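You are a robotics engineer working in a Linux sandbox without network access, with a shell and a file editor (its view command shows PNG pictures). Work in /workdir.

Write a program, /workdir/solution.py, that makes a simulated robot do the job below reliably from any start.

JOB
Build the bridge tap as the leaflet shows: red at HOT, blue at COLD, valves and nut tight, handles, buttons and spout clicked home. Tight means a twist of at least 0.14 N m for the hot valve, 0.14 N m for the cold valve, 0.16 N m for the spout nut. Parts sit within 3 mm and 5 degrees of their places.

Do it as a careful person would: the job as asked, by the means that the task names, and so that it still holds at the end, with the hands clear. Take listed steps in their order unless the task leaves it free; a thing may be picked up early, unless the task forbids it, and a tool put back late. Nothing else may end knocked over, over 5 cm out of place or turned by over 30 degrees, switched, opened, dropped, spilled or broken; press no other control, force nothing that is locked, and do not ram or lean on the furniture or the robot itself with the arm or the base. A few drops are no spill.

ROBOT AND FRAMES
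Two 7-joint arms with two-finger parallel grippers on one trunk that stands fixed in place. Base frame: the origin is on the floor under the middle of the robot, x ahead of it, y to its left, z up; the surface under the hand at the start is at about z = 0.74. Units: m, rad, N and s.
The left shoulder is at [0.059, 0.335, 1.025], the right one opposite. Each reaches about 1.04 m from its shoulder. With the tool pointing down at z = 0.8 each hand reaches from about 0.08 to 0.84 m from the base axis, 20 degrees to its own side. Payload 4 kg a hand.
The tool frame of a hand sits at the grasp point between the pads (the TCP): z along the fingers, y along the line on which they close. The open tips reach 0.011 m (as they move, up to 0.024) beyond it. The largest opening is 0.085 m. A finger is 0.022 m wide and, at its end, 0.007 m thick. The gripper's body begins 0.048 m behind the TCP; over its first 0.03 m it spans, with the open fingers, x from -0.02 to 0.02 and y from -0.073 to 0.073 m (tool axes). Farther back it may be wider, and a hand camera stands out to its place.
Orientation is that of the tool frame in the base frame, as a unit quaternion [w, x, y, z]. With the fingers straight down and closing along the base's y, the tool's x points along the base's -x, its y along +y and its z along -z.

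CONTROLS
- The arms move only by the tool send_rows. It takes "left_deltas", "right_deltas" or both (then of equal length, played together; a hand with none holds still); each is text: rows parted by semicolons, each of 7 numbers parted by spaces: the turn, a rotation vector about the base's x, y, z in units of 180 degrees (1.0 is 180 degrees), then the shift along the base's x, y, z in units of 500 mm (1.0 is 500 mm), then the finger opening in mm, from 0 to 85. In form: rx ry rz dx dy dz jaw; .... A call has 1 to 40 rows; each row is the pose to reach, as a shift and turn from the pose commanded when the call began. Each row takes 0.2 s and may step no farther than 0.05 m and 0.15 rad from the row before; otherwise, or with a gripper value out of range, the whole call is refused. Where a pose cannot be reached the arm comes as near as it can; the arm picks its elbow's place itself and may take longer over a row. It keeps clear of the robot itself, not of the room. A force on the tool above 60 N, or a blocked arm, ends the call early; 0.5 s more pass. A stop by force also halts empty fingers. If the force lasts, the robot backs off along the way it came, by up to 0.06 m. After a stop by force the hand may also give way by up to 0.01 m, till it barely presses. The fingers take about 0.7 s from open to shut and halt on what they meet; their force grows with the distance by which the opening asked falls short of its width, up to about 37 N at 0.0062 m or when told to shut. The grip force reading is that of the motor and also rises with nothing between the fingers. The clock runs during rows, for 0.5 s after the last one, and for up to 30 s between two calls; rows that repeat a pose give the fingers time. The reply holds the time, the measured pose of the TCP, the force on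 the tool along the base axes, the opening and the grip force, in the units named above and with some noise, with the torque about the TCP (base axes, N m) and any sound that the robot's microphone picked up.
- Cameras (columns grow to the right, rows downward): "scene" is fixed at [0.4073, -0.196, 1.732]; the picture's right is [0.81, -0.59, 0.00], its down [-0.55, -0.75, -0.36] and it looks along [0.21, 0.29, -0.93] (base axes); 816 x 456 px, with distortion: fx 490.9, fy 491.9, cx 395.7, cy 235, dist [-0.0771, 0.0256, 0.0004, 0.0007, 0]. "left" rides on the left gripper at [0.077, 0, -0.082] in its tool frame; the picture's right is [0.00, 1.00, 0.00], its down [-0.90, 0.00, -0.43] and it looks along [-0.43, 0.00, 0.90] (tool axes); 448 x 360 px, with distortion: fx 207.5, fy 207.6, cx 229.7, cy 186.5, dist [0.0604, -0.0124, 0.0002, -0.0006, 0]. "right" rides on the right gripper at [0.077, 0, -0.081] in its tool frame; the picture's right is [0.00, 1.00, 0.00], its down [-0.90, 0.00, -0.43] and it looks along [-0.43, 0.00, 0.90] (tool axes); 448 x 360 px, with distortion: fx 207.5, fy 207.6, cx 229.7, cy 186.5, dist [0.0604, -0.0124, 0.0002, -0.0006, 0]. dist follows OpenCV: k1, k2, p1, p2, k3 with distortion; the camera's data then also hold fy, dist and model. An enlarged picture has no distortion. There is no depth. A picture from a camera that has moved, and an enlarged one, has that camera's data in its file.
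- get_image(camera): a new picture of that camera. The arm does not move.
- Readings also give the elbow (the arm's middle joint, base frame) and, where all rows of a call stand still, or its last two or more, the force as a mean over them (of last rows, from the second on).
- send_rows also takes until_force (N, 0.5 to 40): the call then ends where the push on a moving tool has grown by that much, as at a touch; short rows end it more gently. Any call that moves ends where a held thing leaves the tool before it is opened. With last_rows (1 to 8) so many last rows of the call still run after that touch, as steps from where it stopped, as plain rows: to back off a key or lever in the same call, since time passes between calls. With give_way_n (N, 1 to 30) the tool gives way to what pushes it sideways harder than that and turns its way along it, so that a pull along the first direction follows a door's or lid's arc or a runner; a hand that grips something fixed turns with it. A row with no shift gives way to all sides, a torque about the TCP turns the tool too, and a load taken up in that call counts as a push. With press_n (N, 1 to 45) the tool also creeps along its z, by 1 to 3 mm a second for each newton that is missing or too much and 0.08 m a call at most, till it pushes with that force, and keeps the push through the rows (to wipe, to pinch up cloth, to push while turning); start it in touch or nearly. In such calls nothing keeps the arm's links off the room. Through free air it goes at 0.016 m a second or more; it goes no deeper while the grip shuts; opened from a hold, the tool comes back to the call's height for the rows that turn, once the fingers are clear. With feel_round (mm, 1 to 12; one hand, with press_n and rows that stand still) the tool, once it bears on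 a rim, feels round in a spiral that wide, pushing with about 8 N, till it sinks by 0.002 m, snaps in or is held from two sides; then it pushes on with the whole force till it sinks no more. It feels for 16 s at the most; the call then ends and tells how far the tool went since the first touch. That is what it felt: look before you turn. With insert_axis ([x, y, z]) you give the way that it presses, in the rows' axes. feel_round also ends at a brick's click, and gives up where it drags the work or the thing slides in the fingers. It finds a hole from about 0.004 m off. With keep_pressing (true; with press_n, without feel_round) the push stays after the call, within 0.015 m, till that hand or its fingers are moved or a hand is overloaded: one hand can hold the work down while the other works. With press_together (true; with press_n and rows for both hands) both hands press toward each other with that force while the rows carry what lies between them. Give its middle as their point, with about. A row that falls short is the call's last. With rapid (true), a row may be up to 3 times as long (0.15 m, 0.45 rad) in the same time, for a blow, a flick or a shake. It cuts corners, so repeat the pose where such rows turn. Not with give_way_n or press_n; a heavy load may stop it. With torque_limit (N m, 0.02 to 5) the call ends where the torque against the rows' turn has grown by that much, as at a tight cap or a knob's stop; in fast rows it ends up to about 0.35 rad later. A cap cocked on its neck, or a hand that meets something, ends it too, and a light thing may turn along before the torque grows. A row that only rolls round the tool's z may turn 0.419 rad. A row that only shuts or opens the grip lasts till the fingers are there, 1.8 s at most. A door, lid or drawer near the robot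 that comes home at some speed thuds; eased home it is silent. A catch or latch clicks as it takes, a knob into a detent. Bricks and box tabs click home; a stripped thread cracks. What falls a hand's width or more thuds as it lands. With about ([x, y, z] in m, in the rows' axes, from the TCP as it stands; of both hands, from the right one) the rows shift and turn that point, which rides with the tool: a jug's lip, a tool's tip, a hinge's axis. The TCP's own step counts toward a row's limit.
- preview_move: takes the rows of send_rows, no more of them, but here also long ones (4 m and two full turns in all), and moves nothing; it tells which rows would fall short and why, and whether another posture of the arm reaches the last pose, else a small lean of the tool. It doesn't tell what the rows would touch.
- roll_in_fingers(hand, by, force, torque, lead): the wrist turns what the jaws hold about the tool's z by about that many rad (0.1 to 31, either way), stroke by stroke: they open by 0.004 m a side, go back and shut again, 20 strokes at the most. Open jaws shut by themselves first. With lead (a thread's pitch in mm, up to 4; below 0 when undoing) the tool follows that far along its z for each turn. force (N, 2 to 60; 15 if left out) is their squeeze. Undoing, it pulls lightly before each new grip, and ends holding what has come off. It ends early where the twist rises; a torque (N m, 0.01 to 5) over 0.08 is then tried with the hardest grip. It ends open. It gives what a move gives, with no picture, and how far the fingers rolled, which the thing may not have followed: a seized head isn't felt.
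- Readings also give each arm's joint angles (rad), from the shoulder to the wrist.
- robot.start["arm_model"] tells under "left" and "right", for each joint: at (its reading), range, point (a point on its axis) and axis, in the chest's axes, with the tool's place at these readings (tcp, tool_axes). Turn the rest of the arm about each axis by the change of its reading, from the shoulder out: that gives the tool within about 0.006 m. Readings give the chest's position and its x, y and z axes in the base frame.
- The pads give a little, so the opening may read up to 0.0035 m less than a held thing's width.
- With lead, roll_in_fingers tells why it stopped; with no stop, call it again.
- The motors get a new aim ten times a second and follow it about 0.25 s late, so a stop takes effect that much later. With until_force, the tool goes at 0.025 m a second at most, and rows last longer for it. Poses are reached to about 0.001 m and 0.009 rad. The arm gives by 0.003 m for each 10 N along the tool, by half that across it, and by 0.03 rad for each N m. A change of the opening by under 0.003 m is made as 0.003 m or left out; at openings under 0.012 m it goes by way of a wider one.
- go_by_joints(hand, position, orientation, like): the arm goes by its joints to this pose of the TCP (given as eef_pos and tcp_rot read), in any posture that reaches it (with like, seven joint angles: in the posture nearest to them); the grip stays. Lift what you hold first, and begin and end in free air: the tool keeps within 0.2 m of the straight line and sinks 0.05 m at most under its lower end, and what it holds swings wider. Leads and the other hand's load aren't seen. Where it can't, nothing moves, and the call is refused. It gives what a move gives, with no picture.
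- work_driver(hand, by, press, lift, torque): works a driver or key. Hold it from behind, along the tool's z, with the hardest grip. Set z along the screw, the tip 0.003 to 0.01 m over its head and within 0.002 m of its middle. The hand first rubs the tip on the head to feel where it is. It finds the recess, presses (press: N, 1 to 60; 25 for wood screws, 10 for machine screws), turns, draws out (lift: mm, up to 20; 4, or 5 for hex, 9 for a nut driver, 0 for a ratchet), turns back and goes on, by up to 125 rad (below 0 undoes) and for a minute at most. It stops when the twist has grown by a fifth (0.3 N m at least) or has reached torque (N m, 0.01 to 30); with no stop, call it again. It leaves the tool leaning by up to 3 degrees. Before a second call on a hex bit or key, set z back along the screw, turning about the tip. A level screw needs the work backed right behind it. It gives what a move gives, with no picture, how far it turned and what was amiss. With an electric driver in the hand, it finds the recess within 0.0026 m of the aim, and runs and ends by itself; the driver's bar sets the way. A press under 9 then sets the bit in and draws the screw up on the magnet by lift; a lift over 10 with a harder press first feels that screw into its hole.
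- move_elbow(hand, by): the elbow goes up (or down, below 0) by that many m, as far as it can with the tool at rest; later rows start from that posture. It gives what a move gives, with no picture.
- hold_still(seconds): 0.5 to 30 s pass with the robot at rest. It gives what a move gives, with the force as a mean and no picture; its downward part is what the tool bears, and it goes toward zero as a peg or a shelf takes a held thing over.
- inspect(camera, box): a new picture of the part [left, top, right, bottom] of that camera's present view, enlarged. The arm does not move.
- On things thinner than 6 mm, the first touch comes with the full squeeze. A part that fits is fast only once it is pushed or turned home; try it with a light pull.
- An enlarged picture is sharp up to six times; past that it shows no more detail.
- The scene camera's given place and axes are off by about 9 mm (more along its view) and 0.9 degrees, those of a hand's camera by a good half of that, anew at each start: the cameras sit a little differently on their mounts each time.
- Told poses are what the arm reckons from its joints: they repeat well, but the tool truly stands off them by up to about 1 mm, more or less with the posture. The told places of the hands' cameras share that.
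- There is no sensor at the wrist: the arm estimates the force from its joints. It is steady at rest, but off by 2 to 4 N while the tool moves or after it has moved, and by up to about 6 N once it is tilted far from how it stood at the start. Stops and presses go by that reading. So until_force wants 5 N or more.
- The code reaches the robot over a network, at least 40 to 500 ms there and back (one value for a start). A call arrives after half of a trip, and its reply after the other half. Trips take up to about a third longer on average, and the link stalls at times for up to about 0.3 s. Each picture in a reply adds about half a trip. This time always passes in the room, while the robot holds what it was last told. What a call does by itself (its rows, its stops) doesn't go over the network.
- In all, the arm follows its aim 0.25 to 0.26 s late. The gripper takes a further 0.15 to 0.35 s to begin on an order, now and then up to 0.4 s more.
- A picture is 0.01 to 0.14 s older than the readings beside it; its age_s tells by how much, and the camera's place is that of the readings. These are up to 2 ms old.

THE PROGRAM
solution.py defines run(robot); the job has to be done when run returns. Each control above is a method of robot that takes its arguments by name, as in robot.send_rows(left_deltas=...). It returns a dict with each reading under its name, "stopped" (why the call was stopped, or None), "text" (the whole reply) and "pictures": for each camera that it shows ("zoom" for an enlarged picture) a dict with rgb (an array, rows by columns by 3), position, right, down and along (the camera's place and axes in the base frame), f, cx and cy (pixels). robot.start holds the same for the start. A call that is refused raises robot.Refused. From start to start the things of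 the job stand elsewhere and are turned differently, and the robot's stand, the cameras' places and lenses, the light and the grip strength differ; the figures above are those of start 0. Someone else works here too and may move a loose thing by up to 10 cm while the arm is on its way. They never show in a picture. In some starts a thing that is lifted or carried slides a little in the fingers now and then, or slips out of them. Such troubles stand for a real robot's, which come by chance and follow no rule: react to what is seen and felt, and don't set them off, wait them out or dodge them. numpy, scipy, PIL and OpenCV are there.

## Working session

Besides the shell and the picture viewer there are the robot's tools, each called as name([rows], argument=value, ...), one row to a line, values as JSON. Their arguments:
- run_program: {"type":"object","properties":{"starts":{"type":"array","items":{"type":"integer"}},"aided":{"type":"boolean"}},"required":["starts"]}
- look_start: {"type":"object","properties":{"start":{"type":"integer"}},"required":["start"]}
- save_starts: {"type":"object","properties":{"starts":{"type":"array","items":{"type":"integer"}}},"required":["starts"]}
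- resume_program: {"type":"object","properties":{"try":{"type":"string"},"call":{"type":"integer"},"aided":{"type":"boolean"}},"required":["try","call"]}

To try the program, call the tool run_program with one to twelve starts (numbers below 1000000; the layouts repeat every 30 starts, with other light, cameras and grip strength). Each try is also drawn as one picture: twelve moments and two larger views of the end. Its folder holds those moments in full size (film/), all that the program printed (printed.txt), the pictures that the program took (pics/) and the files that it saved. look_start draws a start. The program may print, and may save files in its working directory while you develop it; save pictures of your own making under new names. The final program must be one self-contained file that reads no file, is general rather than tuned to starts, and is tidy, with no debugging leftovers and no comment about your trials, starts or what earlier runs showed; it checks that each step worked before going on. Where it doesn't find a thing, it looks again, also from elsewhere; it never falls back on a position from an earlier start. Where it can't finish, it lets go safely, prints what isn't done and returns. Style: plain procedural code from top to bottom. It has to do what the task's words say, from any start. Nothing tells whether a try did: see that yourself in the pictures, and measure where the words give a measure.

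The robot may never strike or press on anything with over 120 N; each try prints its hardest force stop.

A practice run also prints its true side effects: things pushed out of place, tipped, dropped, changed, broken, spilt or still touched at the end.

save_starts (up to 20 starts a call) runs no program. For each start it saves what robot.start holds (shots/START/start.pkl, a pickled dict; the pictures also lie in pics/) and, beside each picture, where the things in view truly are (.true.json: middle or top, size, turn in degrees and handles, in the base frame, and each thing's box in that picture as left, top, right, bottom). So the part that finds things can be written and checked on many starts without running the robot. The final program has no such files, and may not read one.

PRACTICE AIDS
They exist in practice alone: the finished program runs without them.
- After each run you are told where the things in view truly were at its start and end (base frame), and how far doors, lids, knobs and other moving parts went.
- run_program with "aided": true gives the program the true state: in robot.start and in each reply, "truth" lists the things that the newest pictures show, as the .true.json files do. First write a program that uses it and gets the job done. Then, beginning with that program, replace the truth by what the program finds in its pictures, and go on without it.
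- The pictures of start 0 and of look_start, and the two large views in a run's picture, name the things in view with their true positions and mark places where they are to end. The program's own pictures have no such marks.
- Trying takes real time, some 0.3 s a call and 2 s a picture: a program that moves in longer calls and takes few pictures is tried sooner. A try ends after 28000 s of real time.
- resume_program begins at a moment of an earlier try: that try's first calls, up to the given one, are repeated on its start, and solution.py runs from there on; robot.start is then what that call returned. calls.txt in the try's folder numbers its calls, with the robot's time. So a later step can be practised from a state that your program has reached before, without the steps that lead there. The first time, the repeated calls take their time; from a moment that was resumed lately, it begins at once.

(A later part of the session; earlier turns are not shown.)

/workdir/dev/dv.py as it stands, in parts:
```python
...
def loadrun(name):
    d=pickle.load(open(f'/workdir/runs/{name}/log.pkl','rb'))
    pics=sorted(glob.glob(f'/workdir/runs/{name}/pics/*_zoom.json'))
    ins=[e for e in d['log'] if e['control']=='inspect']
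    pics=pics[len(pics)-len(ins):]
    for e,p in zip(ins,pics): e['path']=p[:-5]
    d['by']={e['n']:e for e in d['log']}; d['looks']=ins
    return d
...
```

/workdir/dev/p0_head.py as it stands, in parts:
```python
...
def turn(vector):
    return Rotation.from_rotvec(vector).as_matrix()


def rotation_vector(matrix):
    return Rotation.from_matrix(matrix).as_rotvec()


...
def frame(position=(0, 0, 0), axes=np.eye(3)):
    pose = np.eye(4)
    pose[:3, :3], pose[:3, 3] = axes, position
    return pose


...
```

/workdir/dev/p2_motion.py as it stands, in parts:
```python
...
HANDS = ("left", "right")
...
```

```bash
cd /workdir && cat > dev/t3.py <<'EOF'
exec(open('/workdir/dev/dv.py').read())
def tp(r,h): return frame(r[h+'_eef_pos'],Rotation.from_quat(np.roll(r[h+'_tcp_rot'],-1)).as_matrix())
for name in ('013_start3',):
    d=loadrun(name); L=[e for e in d['log'] if 'left_eef_pos' in e['reply']]
    for a,b in zip(L,L[1:]):
        for h in HANDS:
            if h+'_deltas' in b['arguments'] and (24<b['n']<60 or 150<b['n']<215 or 280<b['n']<292):
                rows=b['arguments'][h+'_deltas'].split(';'); r=np.array(rows[-1].split(),float)
                A,B=tp(a['reply'],h),tp(b['reply'],h)
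                dp=(B-A)[:3,3]*1e3; want=r[3:6]*500; rv=rotation_vector(B[:3,:3]@A[:3,:3].T@turn(r[:3]*np.pi).T)*1e3
                print(b['n'],'%.1f s'%(b['reply']['clock']-a['reply']['clock']),len(rows),'want',want.round(1),(r[:3]*np.pi*1e3).round(0),'err',(dp-want).round(1),rv.round(0),[k for k in b['arguments'] if 'deltas' not in k],r[6])
EOF
python3 dev/t3.py
```

```text
25 2.4 s 9 want [ 183.9 -236.9 -146.7] [  40.  301. -249.] err [0.  0.2 0.1] [0. 4. 0.] [] 41.0
27 1.6 s 4 want [ -0.1  -0.1 -56.1] [-0. -4. -0.] err [ 0.5  0.4 -0.5] [-2.  2.  0.] [] 41.0
28 0.8 s 1 want [-0.5 -0.4  0.5] [ 2. -2. -0.] err [-0.6 -0.5  0.9] [-2.  0.  0.] [] 41.0
29 0.8 s 1 want [ 0.6  0.5 -0.9] [ 2. -0. -0.] err [ 0.3  0.4 -0.1] [ 3. -4.  0.] [] 41.0
30 0.7 s 1 want [-0.3 -0.4  0.1] [-3.  4. -0.] err [-0.  -0.2 -0. ] [-2.  0.  0.] [] 41.0
31 1.4 s 1 want [0. 0. 0.] [0. 0. 0.] err [ 0.   0.  -0.1] [0. 0. 0.] [] 0.0
32 1.2 s 3 want [ 0.  0. 35.] [0. 0. 0.] err [-0.4 -0.6  0.2] [0. 0. 0.] [] 0.0
33 1.6 s 5 want [-33.7 -80.8  49.8] [   0.    0. -264.] err [0.2 0.3 0.2] [ 6. -2. -1.] [] 0.0
35 1.3 s 3 want [ 38.7 -23.4 -20.2] [-6.  2.  1.] err [ 0.4  0.1 -0.6] [-3. -2. -8.] [] 0.0
37 1.0 s 1 want [-1.4  0.5  0. ] [ 8. 11.  8.] err [-0.1  0.6 -0.4] [-6.  5.  9.] [] 0.0
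38 0.8 s 1 want [ 0.1 -0.6  0.4] [ 6. -5. -9.] err [ 0.2 -0.   1. ] [ 0. -3.  1.] [] 0.0
39 1.0 s 1 want [-0.2  0.  -1. ] [-0.  3. -1.] err [-0.8 -0.3 -1. ] [ 4.  4. -5.] [] 0.0
40 2.7 s 11 want [0. 0. 0.] [0. 0. 0.] err [  0.7   0.5 -15.7] [ 1. -2. -0.] ['press_n', 'insert_axis'] 0.0
41 1.6 s 5 want [0. 0. 0.] [0. 0. 0.] err [0. 0. 0.] [0. 0. 0.] ['press_n', 'insert_axis'] 0.0
42 0.8 s 1 want [0.  0.  2.9] [0. 0. 0.] err [ 0.   0.  -2.9] [-1.  2.  0.] [] 0.0
43 3.3 s 8 want [ 1.1 -0.9 -0.6] [   0.    0. 2211.] err [-0.5 -0.3 -2.5] [2. 4. 4.] [] 37.0
44 0.8 s 1 want [0.5 0.3 2.5] [14. -2. -4.] err [ 0.5 -0.6  1. ] [ 3. -5. -1.] [] 37.0
45 0.8 s 1 want [-0.5  0.6 -1. ] [-3.  5.  1.] err [0.  0.2 0.1] [-4.  1. -1.] [] 37.0
46 8.1 s 12 want [-0. -0. -3.] [   -0.    -0. -4189.] err [ 0.  -0.9  2. ] [-4.  1. -6.] ['torque_limit'] 0.0
47 5.3 s 13 want [-0.   0.7 -0.1] [   0.    0. 4196.] err [-0.7  0.8 -3.1] [-3. -3.  5.] [] 37.0
48 0.8 s 1 want [ 0.7 -0.8  3.1] [ 4. -1. -5.] err [0.8 0.3 1. ] [-6. -0.  1.] [] 37.0
49 0.7 s 1 want [-0.8 -0.3 -1. ] [ 6.  0. -1.] err [-0.1 -0.1 -0.3] [8. 1. 2.] [] 37.0
50 0.8 s 1 want [0.1 0.1 0.3] [-8. -1. -2.] err [-0.2 -0.1 -0.5] [-4.  1. -6.] [] 37.0
51 4.9 s 12 want [-0. -0. -1.] [   -0.    -0. -4189.] err [0.5 0.1 0.6] [-4. -1. -3.] ['torque_limit'] 0.0
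52 5.2 s 13 want [-0.3  0.  -0.1] [   0.    0. 4198.] err [ 0.  -0.6  0.3] [ 0. -5.  9.] [] 37.0
53 0.7 s 1 want [-0.   0.6 -0.3] [ 3.  0. -9.] err [-0.9  0.6 -0.3] [-4.  1. -3.] [] 37.0
54 0.8 s 1 want [ 0.9 -0.6  0.3] [ 4. -1.  3.] err [-0.3 -0.2 -0.2] [ 4. -4. -3.] [] 37.0
55 4.9 s 12 want [-0. -0. -1.] [   -0.    -0. -4189.] err [ 0.7 -0.1  0.4] [-4. -3.  0.] ['torque_limit'] 0.0
56 4.8 s 13 want [-0.4  0.3 -0.2] [   0.    0. 4192.] err [ 0.1 -0.1 -0.5] [-1. -4.  4.] [] 37.0
57 5.1 s 12 want [-0. -0. -1.] [   -0.    -0. -4189.] err [ 0.1 -0.1 -0. ] [-6. -1. -7.] ['torque_limit'] 0.0
58 4.9 s 13 want [-0.2  0.2  0.5] [   0.    0. 4192.] err [-0.3  0.8  0.1] [-3. -4.  4.] [] 37.0
59 0.7 s 1 want [ 0.3 -0.8 -0.1] [-1.  1. -4.] err [ 0.6 -0.1  0.2] [ 1. -1.  5.] [] 37.0
152 1.4 s 3 want [ -1.1  -0.  -39.7] [ 2. -4. 10.] err [ 0.  -0.2 -0.8] [ 6. -2.  4.] [] 55.0
153 0.8 s 1 want [-0.   0.2  0.8] [-6.  2. -4.] err [-0.3 -0.4  0.1] [-6. -2.  4.] [] 55.0
154 0.7 s 1 want [ 0.3  0.4 -0.1] [ 6.  2. -4.] err [0.5 0.6 0.1] [-2.  4. -4.] [] 55.0
155 0.8 s 1 want [-0.5 -0.6 -0.1] [ 2. -4.  4.] err [-0.3 -0.2 -0.1] [ 4. -2.  6.] [] 55.0
156 1.4 s 1 want [0. 0. 0.] [0. 0. 0.] err [ 0.1 -0.2 -0.5] [0. 0. 0.] [] 0.0
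157 1.2 s 3 want [ 0.  0. 35.] [0. 0. 0.] err [-0.4  0.2  0.8] [ 0.  0. -2.] [] 0.0
158 2.4 s 9 want [ -51.4 -178.6   91.2] [  -0.   -0. -262.] err [ 0.4  0.5 -1.2] [ 1.  2. -2.] [] 0.0
160 1.4 s 3 want [ 41.5 -17.  -18.8] [-1. -2.  2.] err [-0.  -1.   0.7] [-2.  1. -2.] [] 0.0
162 0.9 s 1 want [-1.1  1.6 -1.6] [ 2. -1.  2.] err [-0.4  0.1  0.2] [-2.  1. -2.] [] 0.0
163 0.8 s 1 want [ 0.4 -0.1 -0.2] [ 2. -1.  2.] err [ 0.1  1.  -0.8] [ 3. -4.  8.] [] 0.0
164 0.8 s 1 want [-0.1 -1.   0.8] [-3.  4. -8.] err [ 0.6 -0.5  0.1] [-2.  1. -2.] [] 0.0
165 4.5 s 20 want [0. 0. 0.] [0. 0. 0.] err [ -0.3   0.1 -32.8] [0. 2. 0.] ['press_n', 'insert_axis'] 0.0
166 1.6 s 5 want [0. 0. 0.] [0. 0. 0.] err [ 0.5 -0.3 -8.9] [-0. -2. -0.] ['press_n', 'insert_axis'] 0.0
167 1.6 s 5 want [0. 0. 0.] [0. 0. 0.] err [-0.4  0.2 -2.3] [ 2. -0.  2.] ['press_n', 'insert_axis'] 0.0
168 0.8 s 1 want [0.  0.  2.9] [0. 0. 0.] err [ 0.   0.  -2.9] [ 0.  0. -2.] [] 0.0
169 0.8 s 1 want [0.  0.  1.1] [0. 0. 0.] err [ 0.   0.  -1.1] [-2.  0. -0.] [] 0.0
170 1.6 s 3 want [ 0.  0. 45.] [0. 0. 0.] err [-0.2  0.1  0.2] [-0. -0.  2.] [] 53.0
172 2.7 s 10 want [ 92.1 194.8 -83.8] [ -2.   2. 269.] err [ 0.5 -1.1  1.2] [ 0. -0. -1.] [] 56.0
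174 1.2 s 2 want [ -1.5   1.6 -27.4] [0. 0. 1.] err [-0.6  1.  -2. ] [ 0.  0. -1.] [] 56.0
175 0.7 s 1 want [ 0.6 -1.   2. ] [0. 0. 1.] err [ 0.4 -0.2  1.2] [ 0.  0. -1.] [] 56.0
176 0.8 s 1 want [-0.4  0.2 -1.2] [0. 0. 1.] err [-0.9  0.2 -0.6] [ 0.  0. -1.] [] 56.0
177 0.8 s 1 want [ 0.9 -0.2  0.6] [0. 0. 1.] err [ 0.6 -0.4 -0.3] [ 0.  0. -1.] [] 56.0
178 1.7 s 1 want [0. 0. 0.] [0. 0. 0.] err [-0.1 -0.1  0. ] [0. 0. 0.] [] 0.0
179 1.2 s 3 want [ 0.  0. 35.] [0. 0. 0.] err [0.2 0.8 0.3] [ 0.  2. -0.] [] 0.0
180 3.1 s 12 want [-127.1 -245.    72.7] [  -1.   -2. -525.] err [ 0.2 -0.9  0.4] [-3.  3.  4.] [] 0.0
182 1.4 s 3 want [ 36.5 -24.7 -20.4] [ 3. -3. -4.] err [ 0.2  0.8 -0.2] [ 5. -6.  4.] [] 0.0
184 1.0 s 1 want [-0.6 -0.4  0.5] [-1.  8. -4.] err [-0.2 -0.3  0.2] [-5. -1. -7.] [] 0.0
185 0.7 s 1 want [ 0.2  0.3 -0.2] [5. 1. 7.] err [ 0.1 -0.3  0.1] [1. 3. 4.] [] 0.0
186 3.0 s 12 want [0. 0. 0.] [0. 0. 0.] err [ -0.6   0.5 -22.2] [-1.  4. -2.] ['press_n', 'insert_axis'] 0.0
187 1.6 s 5 want [0. 0. 0.] [0. 0. 0.] err [ 0.4 -0.2  0. ] [ 1. -4. -0.] ['press_n', 'insert_axis'] 0.0
188 0.8 s 1 want [0.  0.  2.6] [0. 0. 0.] err [ 0.5 -0.1 -2.7] [-2.  1.  0.] [] 0.0
189 0.8 s 1 want [0.  0.  1.6] [0. 0. 0.] err [ 0.   0.  -1.5] [1. 2. 2.] [] 0.0
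190 1.6 s 3 want [ 0.  0. 45.] [0. 0. 0.] err [-0.9  0.1  0.5] [ 1. -3. -2.] [] 54.0
192 3.8 s 11 want [-187.2  416.4  117.5] [ -94. -297.  611.] err [ 0.2 -0.6 -0.5] [6. 1. 1.] [] 54.0
193 3.2 s 9 want [  90.9  233.7 -195.2] [-43. 299. 284.] err [-0.8 -1.5  0.2] [-2. -0.  1.] [] 55.0
196 2.5 s 4 want [ 63.8 -15.5  -0.7] [  2.   0. -59.] err [0.1 1.  0.2] [ 2.  2. -4.] [] 55.0
198 1.3 s 3 want [ -1.    0.8 -32.2] [-2. -2.  4.] err [ 0.   0.4 -0.5] [ 2.  4. -4.] [] 55.0
199 0.8 s 1 want [-0.  -0.4  0.5] [-2. -4.  4.] err [0.  0.3 0.4] [-4. -2.  6.] [] 55.0
200 0.8 s 1 want [-0.  -0.3 -0.4] [ 4.  2. -6.] err [ 0.8 -0.5  0.7] [-4. -2. -4.] [] 55.0
201 0.9 s 1 want [-0.8  0.5 -0.7] [4. 2. 4.] err [-0.1 -0.3 -0.9] [ 4. -4.  4.] [] 55.0
202 1.9 s 1 want [0. 0. 0.] [0. 0. 0.] err [-0.3  0.1  0. ] [-0.  2. -2.] [] 0.0
203 1.2 s 3 want [ 0.  0. 35.] [0. 0. 0.] err [-0.2  0.5  0.1] [0. 0. 0.] [] 0.0
204 2.6 s 9 want [ -5.2 174.9  73.4] [ -0.  -0. 365.] err [-0.1 -0.2 -0.2] [ 4.  0. -3.] [] 0.0
206 1.3 s 3 want [ 37.9  26.5 -19.8] [-4. -0.  3.] err [ 0.6 -0.   0.1] [-2.  5.  3.] [] 0.0
208 1.0 s 1 want [-1.5  1.4 -0.8] [ 2. -5. -3.] err [-0.2 -0.6  0.6] [-0. -9.  6.] [] 0.0
209 0.8 s 1 want [ 0.2  0.6 -0.6] [ 0.  9. -6.] err [-0.4  0.6 -0.6] [-2.  5. -5.] [] 0.0
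210 0.8 s 1 want [ 0.4 -0.6  0.6] [ 2. -5.  5.] err [ 0.3 -0.1  0.6] [ 4. -1. -5.] [] 0.0
211 2.1 s 8 want [0. 0. 0.] [0. 0. 0.] err [-0.3  0.3 -5.6] [-1. -4. -0.] ['press_n', 'insert_axis'] 0.0
212 9.0 s 5 want [0. 0. 0.] [0. 0. 0.] err [ 0.8 -3.1 -3.8] [8. 0. 4.] ['press_n', 'insert_axis', 'feel_round'] 0.0
213 2.2 s 8 want [0. 0. 0.] [0. 0. 0.] err [ 0.  -0.1  0. ] [4. 1. 0.] ['press_n', 'insert_axis'] 0.0
214 0.8 s 1 want [0.  0.  2.3] [0. 0. 0.] err [ 0.   0.  -2.3] [0. 0. 0.] [] 0.0
282 1.3 s 2 want [ -0.8   1.2 -29.1] [ 0. -2.  3.] err [-0.3  0.2  0.2] [-0.  2. -1.] [] 38.0
283 0.8 s 1 want [ 0.3 -0.2 -0.2] [ 0. -2.  1.] err [ 0.4 -0.5  0.1] [-0.  2. -1.] [] 38.0
284 0.8 s 1 want [-0.4  0.5 -0.1] [ 0. -2.  1.] err [ 0.1  0.9 -0.2] [-2. -6.  3.] [] 38.0
285 0.7 s 1 want [-0.1 -0.9  0.2] [ 2.  6. -3.] err [-0.2 -0.9 -0.6] [-2. -6.  1.] [] 38.0
286 1.4 s 1 want [0. 0. 0.] [0. 0. 0.] err [-0.4 -0.2  0.5] [8. 6. 0.] [] 0.0
287 1.2 s 3 want [ 0.  0. 35.] [0. 0. 0.] err [ 0.   0.  -0.2] [-0.  2.  0.] [] 0.0
288 2.6 s 10 want [-73.8 217.3  92.2] [  -0.   -2. -342.] err [0.7 0.1 0.7] [-8. -2.  2.] [] 0.0
290 1.4 s 3 want [ 42.8 -10.  -20.7] [ 8.  2. -2.] err [ 0.1  0.5 -0.8] [ 0.  3. -4.] [] 0.0
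```

```bash
cd /workdir; ls dev; cat dev/build.sh; wc -l dev/p*.py
```

```text
build.sh
cal1.py
cal2.py
dims.py
dv.py
geo.py
hooks.py
lib0.py
mont.py
p0_head.py
p1_vision.py
p2_motion.py
p3_tap.py
p4_plan.py
p6_steps.py
t1.py
t2.py
t3.py
x1.py
x2.py
#!/bin/bash
# usage: build.sh [extra dev files...]
cd /workdir && cat dev/p[0-9]_*.py "$@" > solution.py && python3 -m py_compile solution.py && wc -l solution.py
  133 dev/p0_head.py
  212 dev/p1_vision.py
  163 dev/p2_motion.py
   66 dev/p3_tap.py
  116 dev/p4_plan.py
  160 dev/p6_steps.py
  850 total
```

```bash
cd /workdir; cat dev/p0_head.py dev/p1_vision.py
```

```text
"""Build the bridge tap as its leaflet shows."""

import cv2
import numpy as np
from scipy.optimize import least_squares
from scipy.spatial.transform import Rotation

MM = 0.001
UP = np.array([0.0, 0.0, 1.0])
GRAIN = 0.25 * MM
SIGHT_STEPS = np.geomspace(0.9 * MM, 110 * MM, 28)


# ---------------------------------------------------------------- poses

def unit(v):
    return v / np.maximum(np.linalg.norm(v, axis=-1, keepdims=True), 1e-12)


def turn(vector):
    return Rotation.from_rotvec(vector).as_matrix()


def rotation_vector(matrix):
    return Rotation.from_matrix(matrix).as_rotvec()


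def orthonormal(matrix):
    u, _, v = np.linalg.svd(matrix)
    return u @ v


def frame(position=(0, 0, 0), axes=np.eye(3)):
    pose = np.eye(4)
    pose[:3, :3], pose[:3, 3] = axes, position
    return pose


def place(pose, points):
    return np.asarray(points) @ pose[:3, :3].T + pose[:3, 3]


def local(pose, points):
    return (np.asarray(points) - pose[:3, 3]) @ pose[:3, :3]


def shifted(pose, shift):
    return frame(pose[:3, 3] + shift, pose[:3, :3])


def turned(pose, vector, about):
    rotation = turn(vector)
    return frame(about + rotation @ (pose[:3, 3] - about), rotation @ pose[:3, :3])


def swing(a, b):
    """The smallest turn that takes direction a to direction b."""
    cross = np.cross(a, b)
    return unit(cross) * np.arctan2(np.linalg.norm(cross), np.dot(a, b))


def bearing(v):
    return float(np.arctan2(v[1], v[0]))


def wrap(angle, period=2 * np.pi):
    return (angle + period / 2) % period - period / 2


# ---------------------------------------------------------------- the parts' shapes

def lathe(section, at=(0, 0, 0), axis=UP, rims=True, walls=True, opaque=True):
    """A solid of revolution from its section [(radius, height), ...] in mm, listed anticlockwise."""
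    section = np.array(section, float) * MM
    mask = None
    if opaque:
        mask = np.zeros(np.ceil(section.max(0) / GRAIN).astype(int)[::-1] + 4, np.uint8)
        cv2.fillPoly(mask, [np.round(section / GRAIN + [0, 1]).astype(np.int32)], 1)
        mask = cv2.erode(mask, np.ones((3, 3), np.uint8)) > 0
    return {"frame": frame(np.array(at) * MM, turn(swing(UP, unit(np.array(axis, float))))), "mask": mask,
            "rims": [p for p in section if p[0] > 0 and rims], "section": section,
            "walls": [(p, q) for p, q in zip(section, section[1:]) if q[1] > p[1] and p[0] > 0 and walls]}


def rod(radius, start, end, **kind):
    length = np.linalg.norm(np.subtract(end, start))
    return lathe([(0, 0), (radius, 0), (radius, length), (0, length)], start, np.subtract(end, start), **kind)


def moved(shape, pose):
    return [dict(solid, frame=pose @ solid["frame"]) for solid in shape]


def middle_of(shape):
    """The point of a shape that its best edges lie around: the top of its first solid."""
    return place(shape[0]["frame"], [0, 0, shape[0]["section"][:, 1].max()])


def fingertip(opening):
    """How far the fingertips reach beyond the TCP."""
    return float(np.interp(opening, [0, 0.012, 0.023, 0.042, 0.06, 0.085], [0.0233, 0.0242, 0.0241, 0.0224, 0.019, 0.011]))


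def finger_boxes(opening):
    """The pads and links of both fingers as boxes in the tool's axes."""
    inner, tip = opening / 2, fingertip(opening)
    boxes = [np.array([[-0.0115, inner, tip - 0.04], [0.0115, inner + 0.008, tip]]),
             np.array([[-0.009, inner + 0.007, tip - 0.04], [0.009, inner + 0.016, tip - 0.008]]),
             np.array([[-0.02, inner + 0.002, tip - 0.075], [0.02, inner + 0.03, tip - 0.037]])]
    return boxes + [np.sort(box * [1, -1, 1], axis=0) for box in boxes]


ARCH = [(55 - 55 * np.cos(a), 0, 93 + 55 * np.sin(a)) for a in np.linspace(0, np.pi, 13)]
SPOKE = [(0, 0), (3, 0), (5.2, 4), (4.0, 18), (0, 18)]
SHAPES = {
    "valve": [lathe([(0, 35), (10.4, 35), (10.4, 38), (0, 38)]),
              lathe([(0, 38), (4, 38), (4, 59), (3, 60), (0, 60)]),
              lathe([(0, 0), (8.7, 0), (8.7, 20), (0, 20)]),
              rod(13, (0, 0, 20), (0, 0, 35), rims=False, walls=False)],
    "shroud": [lathe([(0, 0), (20.5, 0), (20.5, 18.5), (15, 24), (4.7, 24), (4.7, 22), (0, 22)])],
    "ring": [lathe([(15.4, 0), (21, 0), (21, 8), (16.6, 8), (15.4, 7)])],
    "nut": [lathe([(15.4, 0), (20.3, 0), (20.3, 16), (11.2, 16), (9.1, 14.8), (9.1, 12), (15.4, 12)])],
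    "handle": [lathe([(5.1, 18), (12, 18), (12, 26), (6.5, 26), (5.1, 25)]),
               lathe([(4.3, 0), (11.5, 0), (11.5, 18), (4.3, 18)])]
              + [lathe(SPOKE, (29 * x, 29 * y, 10.7), (-x, -y, 0)) for x, y in ((1, 0), (0, 1), (-1, 0), (0, -1))],
    "button": [lathe([(0, 0), (4.8, 0), (4.8, 6), (11, 6), (11, 14), (9, 16), (0, 16)])],
    "spout": [lathe([(0, 0), (8.3, 0), (8.3, 31), (12.5, 31), (12.5, 35), (9, 36.5), (0, 36.5)]),
              rod(9, (0, 0, 36.5), ARCH[0], rims=False), rod(11.5, (110, 0, 70), (110, 0, 90))]
             + [rod(9, a, b, rims=False, opaque=False) for a, b in zip(ARCH, ARCH[1:])],
    "column": [lathe([(9.6, 37), (21, 37), (21, 62), (11.7, 62), (9.6, 60.8)])],
    "boss": [lathe([(8.7, 66), (15, 66), (15, 83), (10.4, 83), (8.7, 82)]),
             lathe([(0, 60), (21, 60), (21, 66), (0, 66)])],
}

# ---------------------------------------------------------------- seeing

def camera_pose(picture):
    return frame(picture["position"], orthonormal(np.array([picture[k] for k in ("right", "down", "along")], float).T))


def make_view(picture, mount, fingers=None):
    """An enlarged picture with its corrected camera, its edge image and its colour maps."""
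    told = camera_pose(picture)
    rgb = cv2.GaussianBlur(picture["rgb"].astype(np.float32), (0, 0), 0.8)
    return {"told": told, "camera": told @ frame(mount[:3], turn(mount[3:])), "f": picture["f"],
            "middle": np.array([picture["cx"], picture["cy"]]), "rgb": rgb,
            "image": np.sqrt(rgb + 8), "fingers": fingers}


def project(view, points):
    q = local(view["camera"], points)
    return q[..., :2] / np.maximum(q[..., 2:], 1e-3) * view["f"] + view["middle"]


def on_plane(view, pixel, z):
    ray = view["camera"][:3, :3] @ np.append((np.asarray(pixel) - view["middle"]) / view["f"], 1)
    return view["camera"][:3, 3] + ray * (z - view["camera"][2, 3]) / min(ray[2], -0.05)


def in_picture(view, uv, margin=3):
    rows, columns = view["image"].shape[:2]
    return np.all((uv > margin) & (uv < [columns - 1 - margin, rows - 1 - margin]), axis=-1)


def sample(image, uv):
    uv = np.atleast_3d(uv).astype(np.float32) if uv.ndim == 3 else uv[None].astype(np.float32)
    return cv2.remap(image, uv[..., 0], uv[..., 1], cv2.INTER_LINEAR, borderMode=cv2.BORDER_REPLICATE)


def colour_map(view, colour):
    """How well each pixel has the colour, from 0 to 1."""
    if colour not in view:
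        r, g, b = np.moveaxis(np.log(view["rgb"] + 6), -1, 0)
        margin = {"red": np.minimum(r - g - 0.42, r - b - 0.42),
                  "blue": np.minimum(b - g - 0.34, b - r - 0.55),
                  "brass": np.minimum(g - b - 0.36, np.minimum(r - g + 0.05, 0.55 - r + g)),
                  "wood": np.minimum(g - b - 0.07, np.minimum(r - g, 0.45 - r + g))}[colour]
        view[colour] = np.clip(0.5 + margin / 0.12, 0, 1).astype(np.float32)
    return view[colour]


def edge_maps(view):
    """For each of twelve directions, how well an edge runs across it near each pixel."""
    if "edges" not in view:
        gx = cv2.Sobel(view["image"], cv2.CV_32F, 1, 0, scale=1 / 8)
        gy = cv2.Sobel(view["image"], cv2.CV_32F, 0, 1, scale=1 / 8)
        a, b, power = (gx * gx - gy * gy).sum(-1), 2 * (gx * gy).sum(-1), (gx * gx + gy * gy).sum(-1)
        strength = power / (power + 0.02)
        maps = []
        for angle in np.arange(12) * np.pi / 12:
            match = np.clip((a * np.cos(2 * angle) + b * np.sin(2 * angle)) / (power + 1e-6), 0, 1)
            maps.append(cv2.GaussianBlur((strength * match ** 3).astype(np.float32), (0, 0), 0.8))
        view["edges"] = np.array(maps) - 0.5 * np.mean(maps, axis=0)
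    return view["edges"]


def solid_lines(solid, eye, spacing):
    """Points and tangents along the rims and limbs of one solid, seen from eye in its own axes."""
    points, tangents = [], []
    for r, h in solid["rims"]:
        a = np.linspace(0, 2 * np.pi, max(12, int(2 * np.pi * r / spacing)), endpoint=False)
        points.append(np.c_[r * np.cos(a), r * np.sin(a), h + 0 * a])
        tangents.append(np.c_[-np.sin(a), np.cos(a), 0 * a])
    for (r0, h0), (r1, h1) in solid["walls"]:
        cosine = (r0 + (r1 - r0) * (eye[2] - h0) / (h1 - h0)) / max(np.hypot(eye[0], eye[1]), 1e-6)
        if abs(cosine) < 1:
            for a in np.arctan2(eye[1], eye[0]) + np.array([1, -1]) * np.arccos(cosine):
                ends = np.array([[r * np.cos(a), r * np.sin(a), h] for r, h in ((r0, h0), (r1, h1))])
                n = max(1, int(0.7 * (h1 - h0) / spacing))
                points.append(ends[0] + ((np.arange(n) + 0.5) / n)[:, None] * (ends[1] - ends[0]))
                tangents.append(np.tile(unit(ends[1] - ends[0]), (n, 1)))
    return points, tangents


def within(solid, points):
    q = local(solid["frame"], points)
    r = (np.hypot(q[..., 0], q[..., 1]) / GRAIN).astype(int)
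    h = np.floor(q[..., 2] / GRAIN).astype(int) + 1
    rows, columns = solid["mask"].shape
    return solid["mask"][np.clip(h, 0, rows - 1), np.minimum(r, columns - 1)]


def outline(view, shape, pose, others=(), pixels=4):
    """The visible edge points of a shape and their tangents, in the shape's own axes."""
    eye = local(pose, view["camera"][:3, 3])
    spacing = pixels * np.linalg.norm(eye) / view["f"]
    points, tangents = [], []
    for solid in shape:
        for p, t in zip(*solid_lines(solid, local(solid["frame"], eye), spacing)):
            points.append(place(solid["frame"], p))
            tangents.append(t @ solid["frame"][:3, :3].T)
    points, tangents = np.vstack(points), np.vstack(tangents)
    rays = points[:, None] + unit(eye - points)[:, None] * SIGHT_STEPS[:, None]
    hidden = np.zeros(len(points), bool)
    for solid in shape:
        if solid["mask"] is not None:
            hidden |= within(solid, rays).any(1)
    rays = place(pose, rays)
    for other, other_pose in others:
        for solid in other:
            if solid["mask"] is not None:
                hidden |= within(solid, local(other_pose, rays)).any(1)
    if view["fingers"]:
        hidden |= behind_fingers(view, place(pose, points))
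    return points[~hidden], tangents[~hidden]


def behind_fingers(view, points):
    tool_pose, opening = view["fingers"]
    eye, q = local(tool_pose, view["camera"][:3, 3]), local(tool_pose, points)
    hidden = np.zeros(len(q), bool)
    for low, high in finger_boxes(opening):
        a, b = (low - eye) / (q - eye + 1e-9), (high - eye) / (q - eye + 1e-9)
        enter = np.minimum(a, b).max(1)
        hidden |= (enter < np.maximum(a, b).min(1)) & (enter < 1)
    return hidden


def image_normals(view, pose, points, tangents):
    uv = project(view, place(pose, points))
    along = unit(project(view, place(pose, points + 1e-4 * tangents)) - uv)
    return uv, along, along[:, ::-1] * [1, -1]


def shifted_mean(maps, channels, uv, reach):
    """The mean of the maps over the pixels uv, for every shift of up to reach pixels."""
    size = 2 * reach + 1
    total = np.zeros((size, size), np.float32)
    rows, columns = maps[0].shape
    for k, (u, v) in zip(channels, np.round(uv).astype(int) - reach):
        u0, v0, u1, v1 = max(u, 0), max(v, 0), min(u + size, columns), min(v + size, rows)
        if u1 > u0 and v1 > v0:
            total[v0 - v:v1 - v, u0 - u:u1 - u] += maps[k][v0:v1, u0:u1]
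    return total / max(len(uv), 1)


def search(view, shape, pose, reach, probes=(), others=(), level=True):
    """The best score and pose among the shifts of a pose by up to reach pixels."""
    uv, _, across = image_normals(view, pose, *outline(view, shape, pose, others))
    channels = np.round(np.arctan2(across[:, 1], across[:, 0]) * 12 / np.pi).astype(int) % 12
    score = shifted_mean(edge_maps(view), channels, uv, reach)
    for colour, points in probes:
        uv = project(view, place(pose, points))
        score *= np.minimum(1, 1.3 * shifted_mean([colour_map(view, colour)], [0] * len(uv), uv, reach))
    v, u = np.unravel_index(score.argmax(), score.shape)
    middle = place(pose, middle_of(shape))
    pixel = project(view, middle) + [u - reach, v - reach]
    if level:
        moved = on_plane(view, pixel, middle[2])
    else:
        depth = local(view["camera"], middle)[2]
        moved = place(view["camera"], np.append((pixel - view["middle"]) / view["f"], 1) * depth)
    return float(score[v, u]), shifted(pose, moved - middle)


def best_of(view, shape, poses, reach, **options):
    """The best score and pose among the shifts of several poses by up to reach metres."""
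    depth = local(view["camera"], place(poses[0], middle_of(shape)))[2]
    pixels = min(int(2 + reach * view["f"] / max(depth, 0.05)), 200)
    return max((search(view, shape, pose, pixels, **options) for pose in poses), key=lambda found: found[0])


def nearest_edges(view, uv, along, across, reach):
    """For each pixel, the offset along its normal to the likeliest edge, and whether there is one."""
    s = np.arange(-reach - 1, reach + 1.01, 0.5)
    line = uv[:, None] + s[:, None] * across[:, None]
    profile = sum(sample(view["image"], line + k * along[:, None]) for k in (-1.5, 0, 1.5)) / 3
    slope = np.linalg.norm(profile[:, 2:] - profile[:, :-2], axis=-1)
    before, at, after, s = slope[:, :-2], slope[:, 1:-1], slope[:, 2:], s[2:-2]
    merit = (at >= after) * (at > before) * np.minimum(at, 0.6) * np.exp(-0.5 * (s / (0.6 * reach)) ** 2)
    pick = np.arange(len(uv)), merit.argmax(1)
    a, b, c = before[pick], at[pick], after[pick]
    return s[pick[1]] + 0.25 * (a - c) / np.minimum(a - 2 * b + c, -1e-6), (merit[pick] > 0) & (b > 0.12)


def fit(views, shape, pose, spread, others=(), axes=np.eye(3), prior=None):
    """Refine a pose on the edges. spread: how far it may shift and turn along axes from the prior."""
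    prior = pose if prior is None else prior
    centre = middle_of(shape)
    stiffness = np.kron(np.eye(2), axes) / np.array(spread)
    for reach in (6, 4, 3, 2, 2):
        lhs, middle = stiffness @ stiffness.T, place(pose, centre)
        rhs = lhs @ np.r_[place(prior, centre) - middle, rotation_vector(prior[:3, :3] @ pose[:3, :3].T)]
        matches, agreed = [], []
        for view in views:
            points, tangents = outline(view, shape, pose, others)
            uv, along, across = image_normals(view, pose, points, tangents)
            seen = in_picture(view, uv)
            if seen.sum() < 15:
                continue
            points, uv, along, across = points[seen], uv[seen], along[seen], across[seen]
            offset, found = nearest_edges(view, uv, along, across, reach)
            world = place(pose, points)
            slope = np.stack([((project(view, world + 1e-5 * d) - uv) * across).sum(1) / 1e-5 for d in np.eye(3)], 1)
            jacobian = np.c_[slope, np.cross(world - middle, slope)]
            weight = found / (1 + (offset / (0.3 * reach)) ** 2) * min(1, 40 / len(uv))
            lhs, rhs = lhs + jacobian.T * weight @ jacobian, rhs + jacobian.T * weight @ offset
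            agreed.append(found & (np.abs(offset) < 0.9))
            good = agreed[-1]
            matches.append((view, points[good], (uv + offset[:, None] * across)[good], across[good]))
        if not matches:
            return pose, 0.0, []
        step = np.linalg.solve(lhs, rhs)
        pose = shifted(turned(pose, step[3:], middle), step[:3])
    return pose, float(np.concatenate(agreed).mean()), matches
```

```bash
cd /workdir; cat dev/p2_motion.py dev/p3_tap.py
```

```text
# ---------------------------------------------------------------- moving and looking

HANDS = ("left", "right")
WRIST = 0.3095
FULL_STRETCH = 0.722
EASY_POSTURE = [-0.3, 0.5, -0.6, 1.4, 0.3, 1.4, -0.3]
STATE = {}


def act(control, **arguments):
    reply = getattr(STATE["robot"], control)(**arguments)
    STATE["readings"].update(reply)
    return reply


def reading(hand, name):
    return np.array(STATE["readings"][f"{hand}_{name}"])


def tool_pose(hand):
    return frame(reading(hand, "eef_pos"), Rotation.from_quat(np.roll(reading(hand, "tcp_rot"), -1)).as_matrix())


def describe_hand(start, hand):
    """What the program keeps about an arm: its shoulder, its wrist's sense and its camera."""
    model, picture = start["arm_model"][hand], start["pictures"][hand]
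    chest = frame(start["chest position"], np.array(start["chest axes"]).T)
    tool = frame(start[hand + "_eef_pos"], orthonormal(chest[:3, :3] @ np.array(model["tool_axes"]).T))
    return {"shoulder": place(chest, model["point"][1]), "sense": np.sign(model["axis"][6][2]),
            "told mount": np.linalg.inv(tool) @ camera_pose(picture), "mount": np.zeros(6),
            "lens": picture, "opening": 0.085}


def pointing(azimuth, lean=0.0, roll=0.0):
    """Tool axes: fingers down, camera toward the azimuth, tips leaning that way about the closing line."""
    return turn([0, 0, azimuth]) @ turn([0, -lean, 0]) @ turn([roll, 0, 0]) @ np.diag([1.0, -1.0, -1.0])


def heading(pose):
    return bearing(pose[:3, 1]) + np.pi / 2


def outward(hand, point):
    return bearing(point - STATE[hand]["shoulder"])


def stretch(hand, pose):
    return np.linalg.norm(place(pose, [0, 0, -WRIST]) - STATE[hand]["shoulder"])


def send(hand, rows, **options):
    """Send rows of (turn, shift, opening), each counted from the pose at the call's beginning."""
    STATE[hand]["opening"] = rows[-1][2]
    text = "; ".join(" ".join(f"{v:.6f}" for v in (*np.divide(spin, np.pi), *np.divide(shift, 0.5), opening / MM))
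                     for spin, shift, opening in rows)
    return act("send_rows", **{hand + "_deltas": text}, **options)


def nudge(hand, shift=(0, 0, 0), spin=(0, 0, 0), rows=1, opening=None, **options):
    opening = STATE[hand]["opening"] if opening is None else opening
    return send(hand, [(np.multiply(spin, k / rows), np.multiply(shift, k / rows), opening)
                       for k in range(1, rows + 1)], **options)


def route(hand, waypoints, step):
    """Poses a row apart through the waypoints, turning the way that keeps the wrist off its limits."""
    start, poses = tool_pose(hand), []
    wound = STATE[hand]["sense"] * reading(hand, "joint angles")[6]
    for end in waypoints:
        wound -= wrap(outward(hand, end[:3, 3]) - outward(hand, start[:3, 3]))
        spin = wrap(heading(end) - heading(start))
        if abs(wound + spin) > 3:
            spin = wrap(wound + spin) - wound
        tip = rotation_vector(turn(-spin * UP) @ end[:3, :3] @ start[:3, :3].T)
        shift = end[:3, 3] - start[:3, 3]
        count = int(1 + max(np.linalg.norm(shift) / step, np.linalg.norm(spin * UP + tip) / 0.14))
        poses += [frame(start[:3, 3] + t * shift, turn(t * spin * UP) @ turn(t * tip) @ start[:3, :3])
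                  for t in np.arange(1, count + 1) / count]
        start, wound = end, wound + spin
    return poses


def go(hand, *waypoints, opening=None, step=0.04):
    """Move through the waypoints; tells whether the arm got there without being stopped."""
    opening = STATE[hand]["opening"] if opening is None else opening
    base, poses = tool_pose(hand), route(hand, waypoints, step)
    for first in range(0, len(poses), 21):
        stage = poses[first:first + 21]
        rows = [(rotation_vector(p[:3, :3] @ base[:3, :3].T), p[:3, 3] - base[:3, 3], opening) for p in stage]
        if send(hand, rows)["stopped"]:
            return False
        base = stage[-1]
    return True


def settle(hand, pose, within=0.4 * MM):
    """Take up what a move has left between the tool and its aim."""
    for _ in range(3):
        now = tool_pose(hand)
        if (np.linalg.norm(now[:3, 3] - pose[:3, 3]) < within
                and np.linalg.norm(rotation_vector(now[:3, :3].T @ pose[:3, :3])) < 0.008):
            return True
        if not go(hand, pose, step=0.02):
            return False
    return True


def press(hand, force, rows, **options):
    """Push straight down with a force until the hand sinks no more; gives the last reply."""
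    heard = []
    for _ in range(4):
        before = reading(hand, "eef_pos")[2]
        reply = nudge(hand, rows=rows, press_n=min(force, 45), insert_axis=[0, 0, -1], **options)
        heard.append(reply.get("heard"))
        if reply["stopped"] or before - reading(hand, "eef_pos")[2] < 0.4 * MM or reading(hand, "force")[2] > 0.8 * force:
            break
        rows = 5
    return any(heard)


def look(hand, point, radius):
    """An enlarged view of what lies within a radius of a point."""
    lens, told_mount = STATE[hand]["lens"], STATE[hand]["told mount"]
    q = local(tool_pose(hand) @ told_mount, point)
    ray, size = q[:2] / q[2], np.array(lens["rgb"].shape[1::-1])
    middle = [lens["cx"], lens["cy"]] + lens["f"] * ray * (1 + lens["dist"][0] * min(ray @ ray, 2))
    half = size * np.clip(lens["f"] * radius / q[2] / size[1], 1 / 12, 1 / 2)
    middle = np.clip(middle, half, size - half)
    box = [int(round(v)) for v in (*(middle - half), *(middle + half))]
    picture = act("inspect", camera=hand, box=box)["pictures"]["zoom"]
    tool = camera_pose(picture) @ np.linalg.inv(told_mount)
    return make_view(picture, STATE[hand]["mount"], (tool, float(reading(hand, "grip_width"))))


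def viewpoint(hand, point, distance, azimuth, lean, above=0.2):
    """The tool pose from which the camera sees a point at a distance, a little above its picture's middle."""
    axes, mount = pointing(azimuth, lean), STATE[hand]["told mount"]
    return frame(point - axes @ place(mount, distance * unit(np.array([0, -above, 1]))), axes)


def within_reach(hand, pose):
    """The pose, drawn toward the shoulder as far as the arm's length asks."""
    arm = place(pose, [0, 0, -WRIST]) - STATE[hand]["shoulder"]
    span = np.sqrt(max(FULL_STRETCH ** 2 - arm[2] ** 2, 0.01))
    return shifted(pose, -unit(arm * [1, 1, 0]) * max(0, np.hypot(*arm[:2]) - span))


def rest_pose(hand):
    shoulder = STATE[hand]["shoulder"]
    return frame(shoulder * [1, 1.25, 1] + [0.42, 0, -0.02], pointing(0, 0.3))


def park(hand):
    here, rest = tool_pose(hand), rest_pose(hand)
    if np.linalg.norm(here[:3, 3] - rest[:3, 3]) > 0.03:
        travel(hand, rest, step=0.048)


def use(hand):
    """Make room for one hand."""
    park(HANDS[hand == "left"])


# ---------------------------------------------------------------- the tap's body and the cameras' mounts

SITES = {"red": (0, 75 * MM, 0), "blue": (0, -75 * MM, 0), None: (0, 0, 0)}
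BOSS_TOP = (0, 0, 83 * MM)
BODY = SHAPES["boss"] + [s for side in ("red", "blue") for s in moved(SHAPES["column"], frame(SITES[side]))]
LEVEL = [0.01, 0.01, 1e-5, 1e-5, 1e-5, 0.1]


def remount(view, mount):
    view["camera"] = view["told"] @ frame(mount[:3], turn(mount[3:]))


def adjust(matches, mount, tap, height_spread):
    """The camera mount and body pose that best explain the edges matched in several views."""
    def body(x):
        return frame(tap[:3, 3] + x[6:9], turn(x[9] * UP) @ tap[:3, :3])

    def misfit(x):
        errors = [x[:3] / 0.007, x[3:6] / 0.008, [x[8] / height_spread]]
        for view, points, uv, across in matches:
            remount(view, x[:6])
            errors.append(((project(view, place(body(x), points)) - uv) * across).sum(1) * 3 / np.sqrt(len(uv)))
        return np.concatenate(errors)

    x = least_squares(misfit, np.r_[mount, np.zeros(4)], x_scale=MM).x
    return x[:6], body(x)


def measure_body(hand):
    """Look at the bare body from around; gives the matched edges, the camera's mount and the body's pose."""
    tap, mount, views = STATE["tap"], STATE[hand]["mount"], []
    top = place(tap, BOSS_TOP)
    ahead = outward(hand, top)
    sweep = np.sign(wrap(heading(tool_pose(hand)) - ahead)) or 1
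    for twist, lean, distance, above in ((1.5, 0, 0.21, 0.3), (0.7, 0.2, 0.28, 0.1), (-0.1, 0.6, 0.21, 0.1),
                                         (-1.5, 0, 0.21, 0.3), (-0.4, 0.05, 0.2, 0.2)):
        go(hand, within_reach(hand, viewpoint(hand, top, distance, ahead + sweep * twist, lean, above)))
        views.append(look(hand, top, 0.09))
    for reach, heights in ((0.03, np.arange(-0.024, 0.025, 0.004)), (0.004, [0]), (0.002, [0])):
        matches = []
        for view in views:
            remount(view, mount)
            pose = best_of(view, BODY, [shifted(tap, height * UP) for height in heights], reach)[1]
            pose, quality, found = fit([view], BODY, pose, [0.005] * 3 + [0.02, 0.02, 0.05])
            matches += found if quality > 0.4 else []
        if len(matches) < 4:
            return None
        mount, tap = adjust(matches, mount, tap, 0.05)
    return matches, mount, tap


def calibrate():
    """Find how both hand cameras really sit, with the body as the gauge."""
    results = {}
    for hand in HANDS:
        use(hand)
        results[hand] = measure_body(hand)
        if not results[hand]:
            return False
        _, STATE[hand]["mount"], STATE["tap"] = results[hand]
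    height = np.mean([tap[2, 3] for _, _, tap in results.values()])
    for hand, (matches, mount, tap) in results.items():
        STATE[hand]["mount"], STATE["tap"] = adjust(matches, mount, shifted(tap, (height - tap[2, 3]) * UP), 1e-5)
    return True
```

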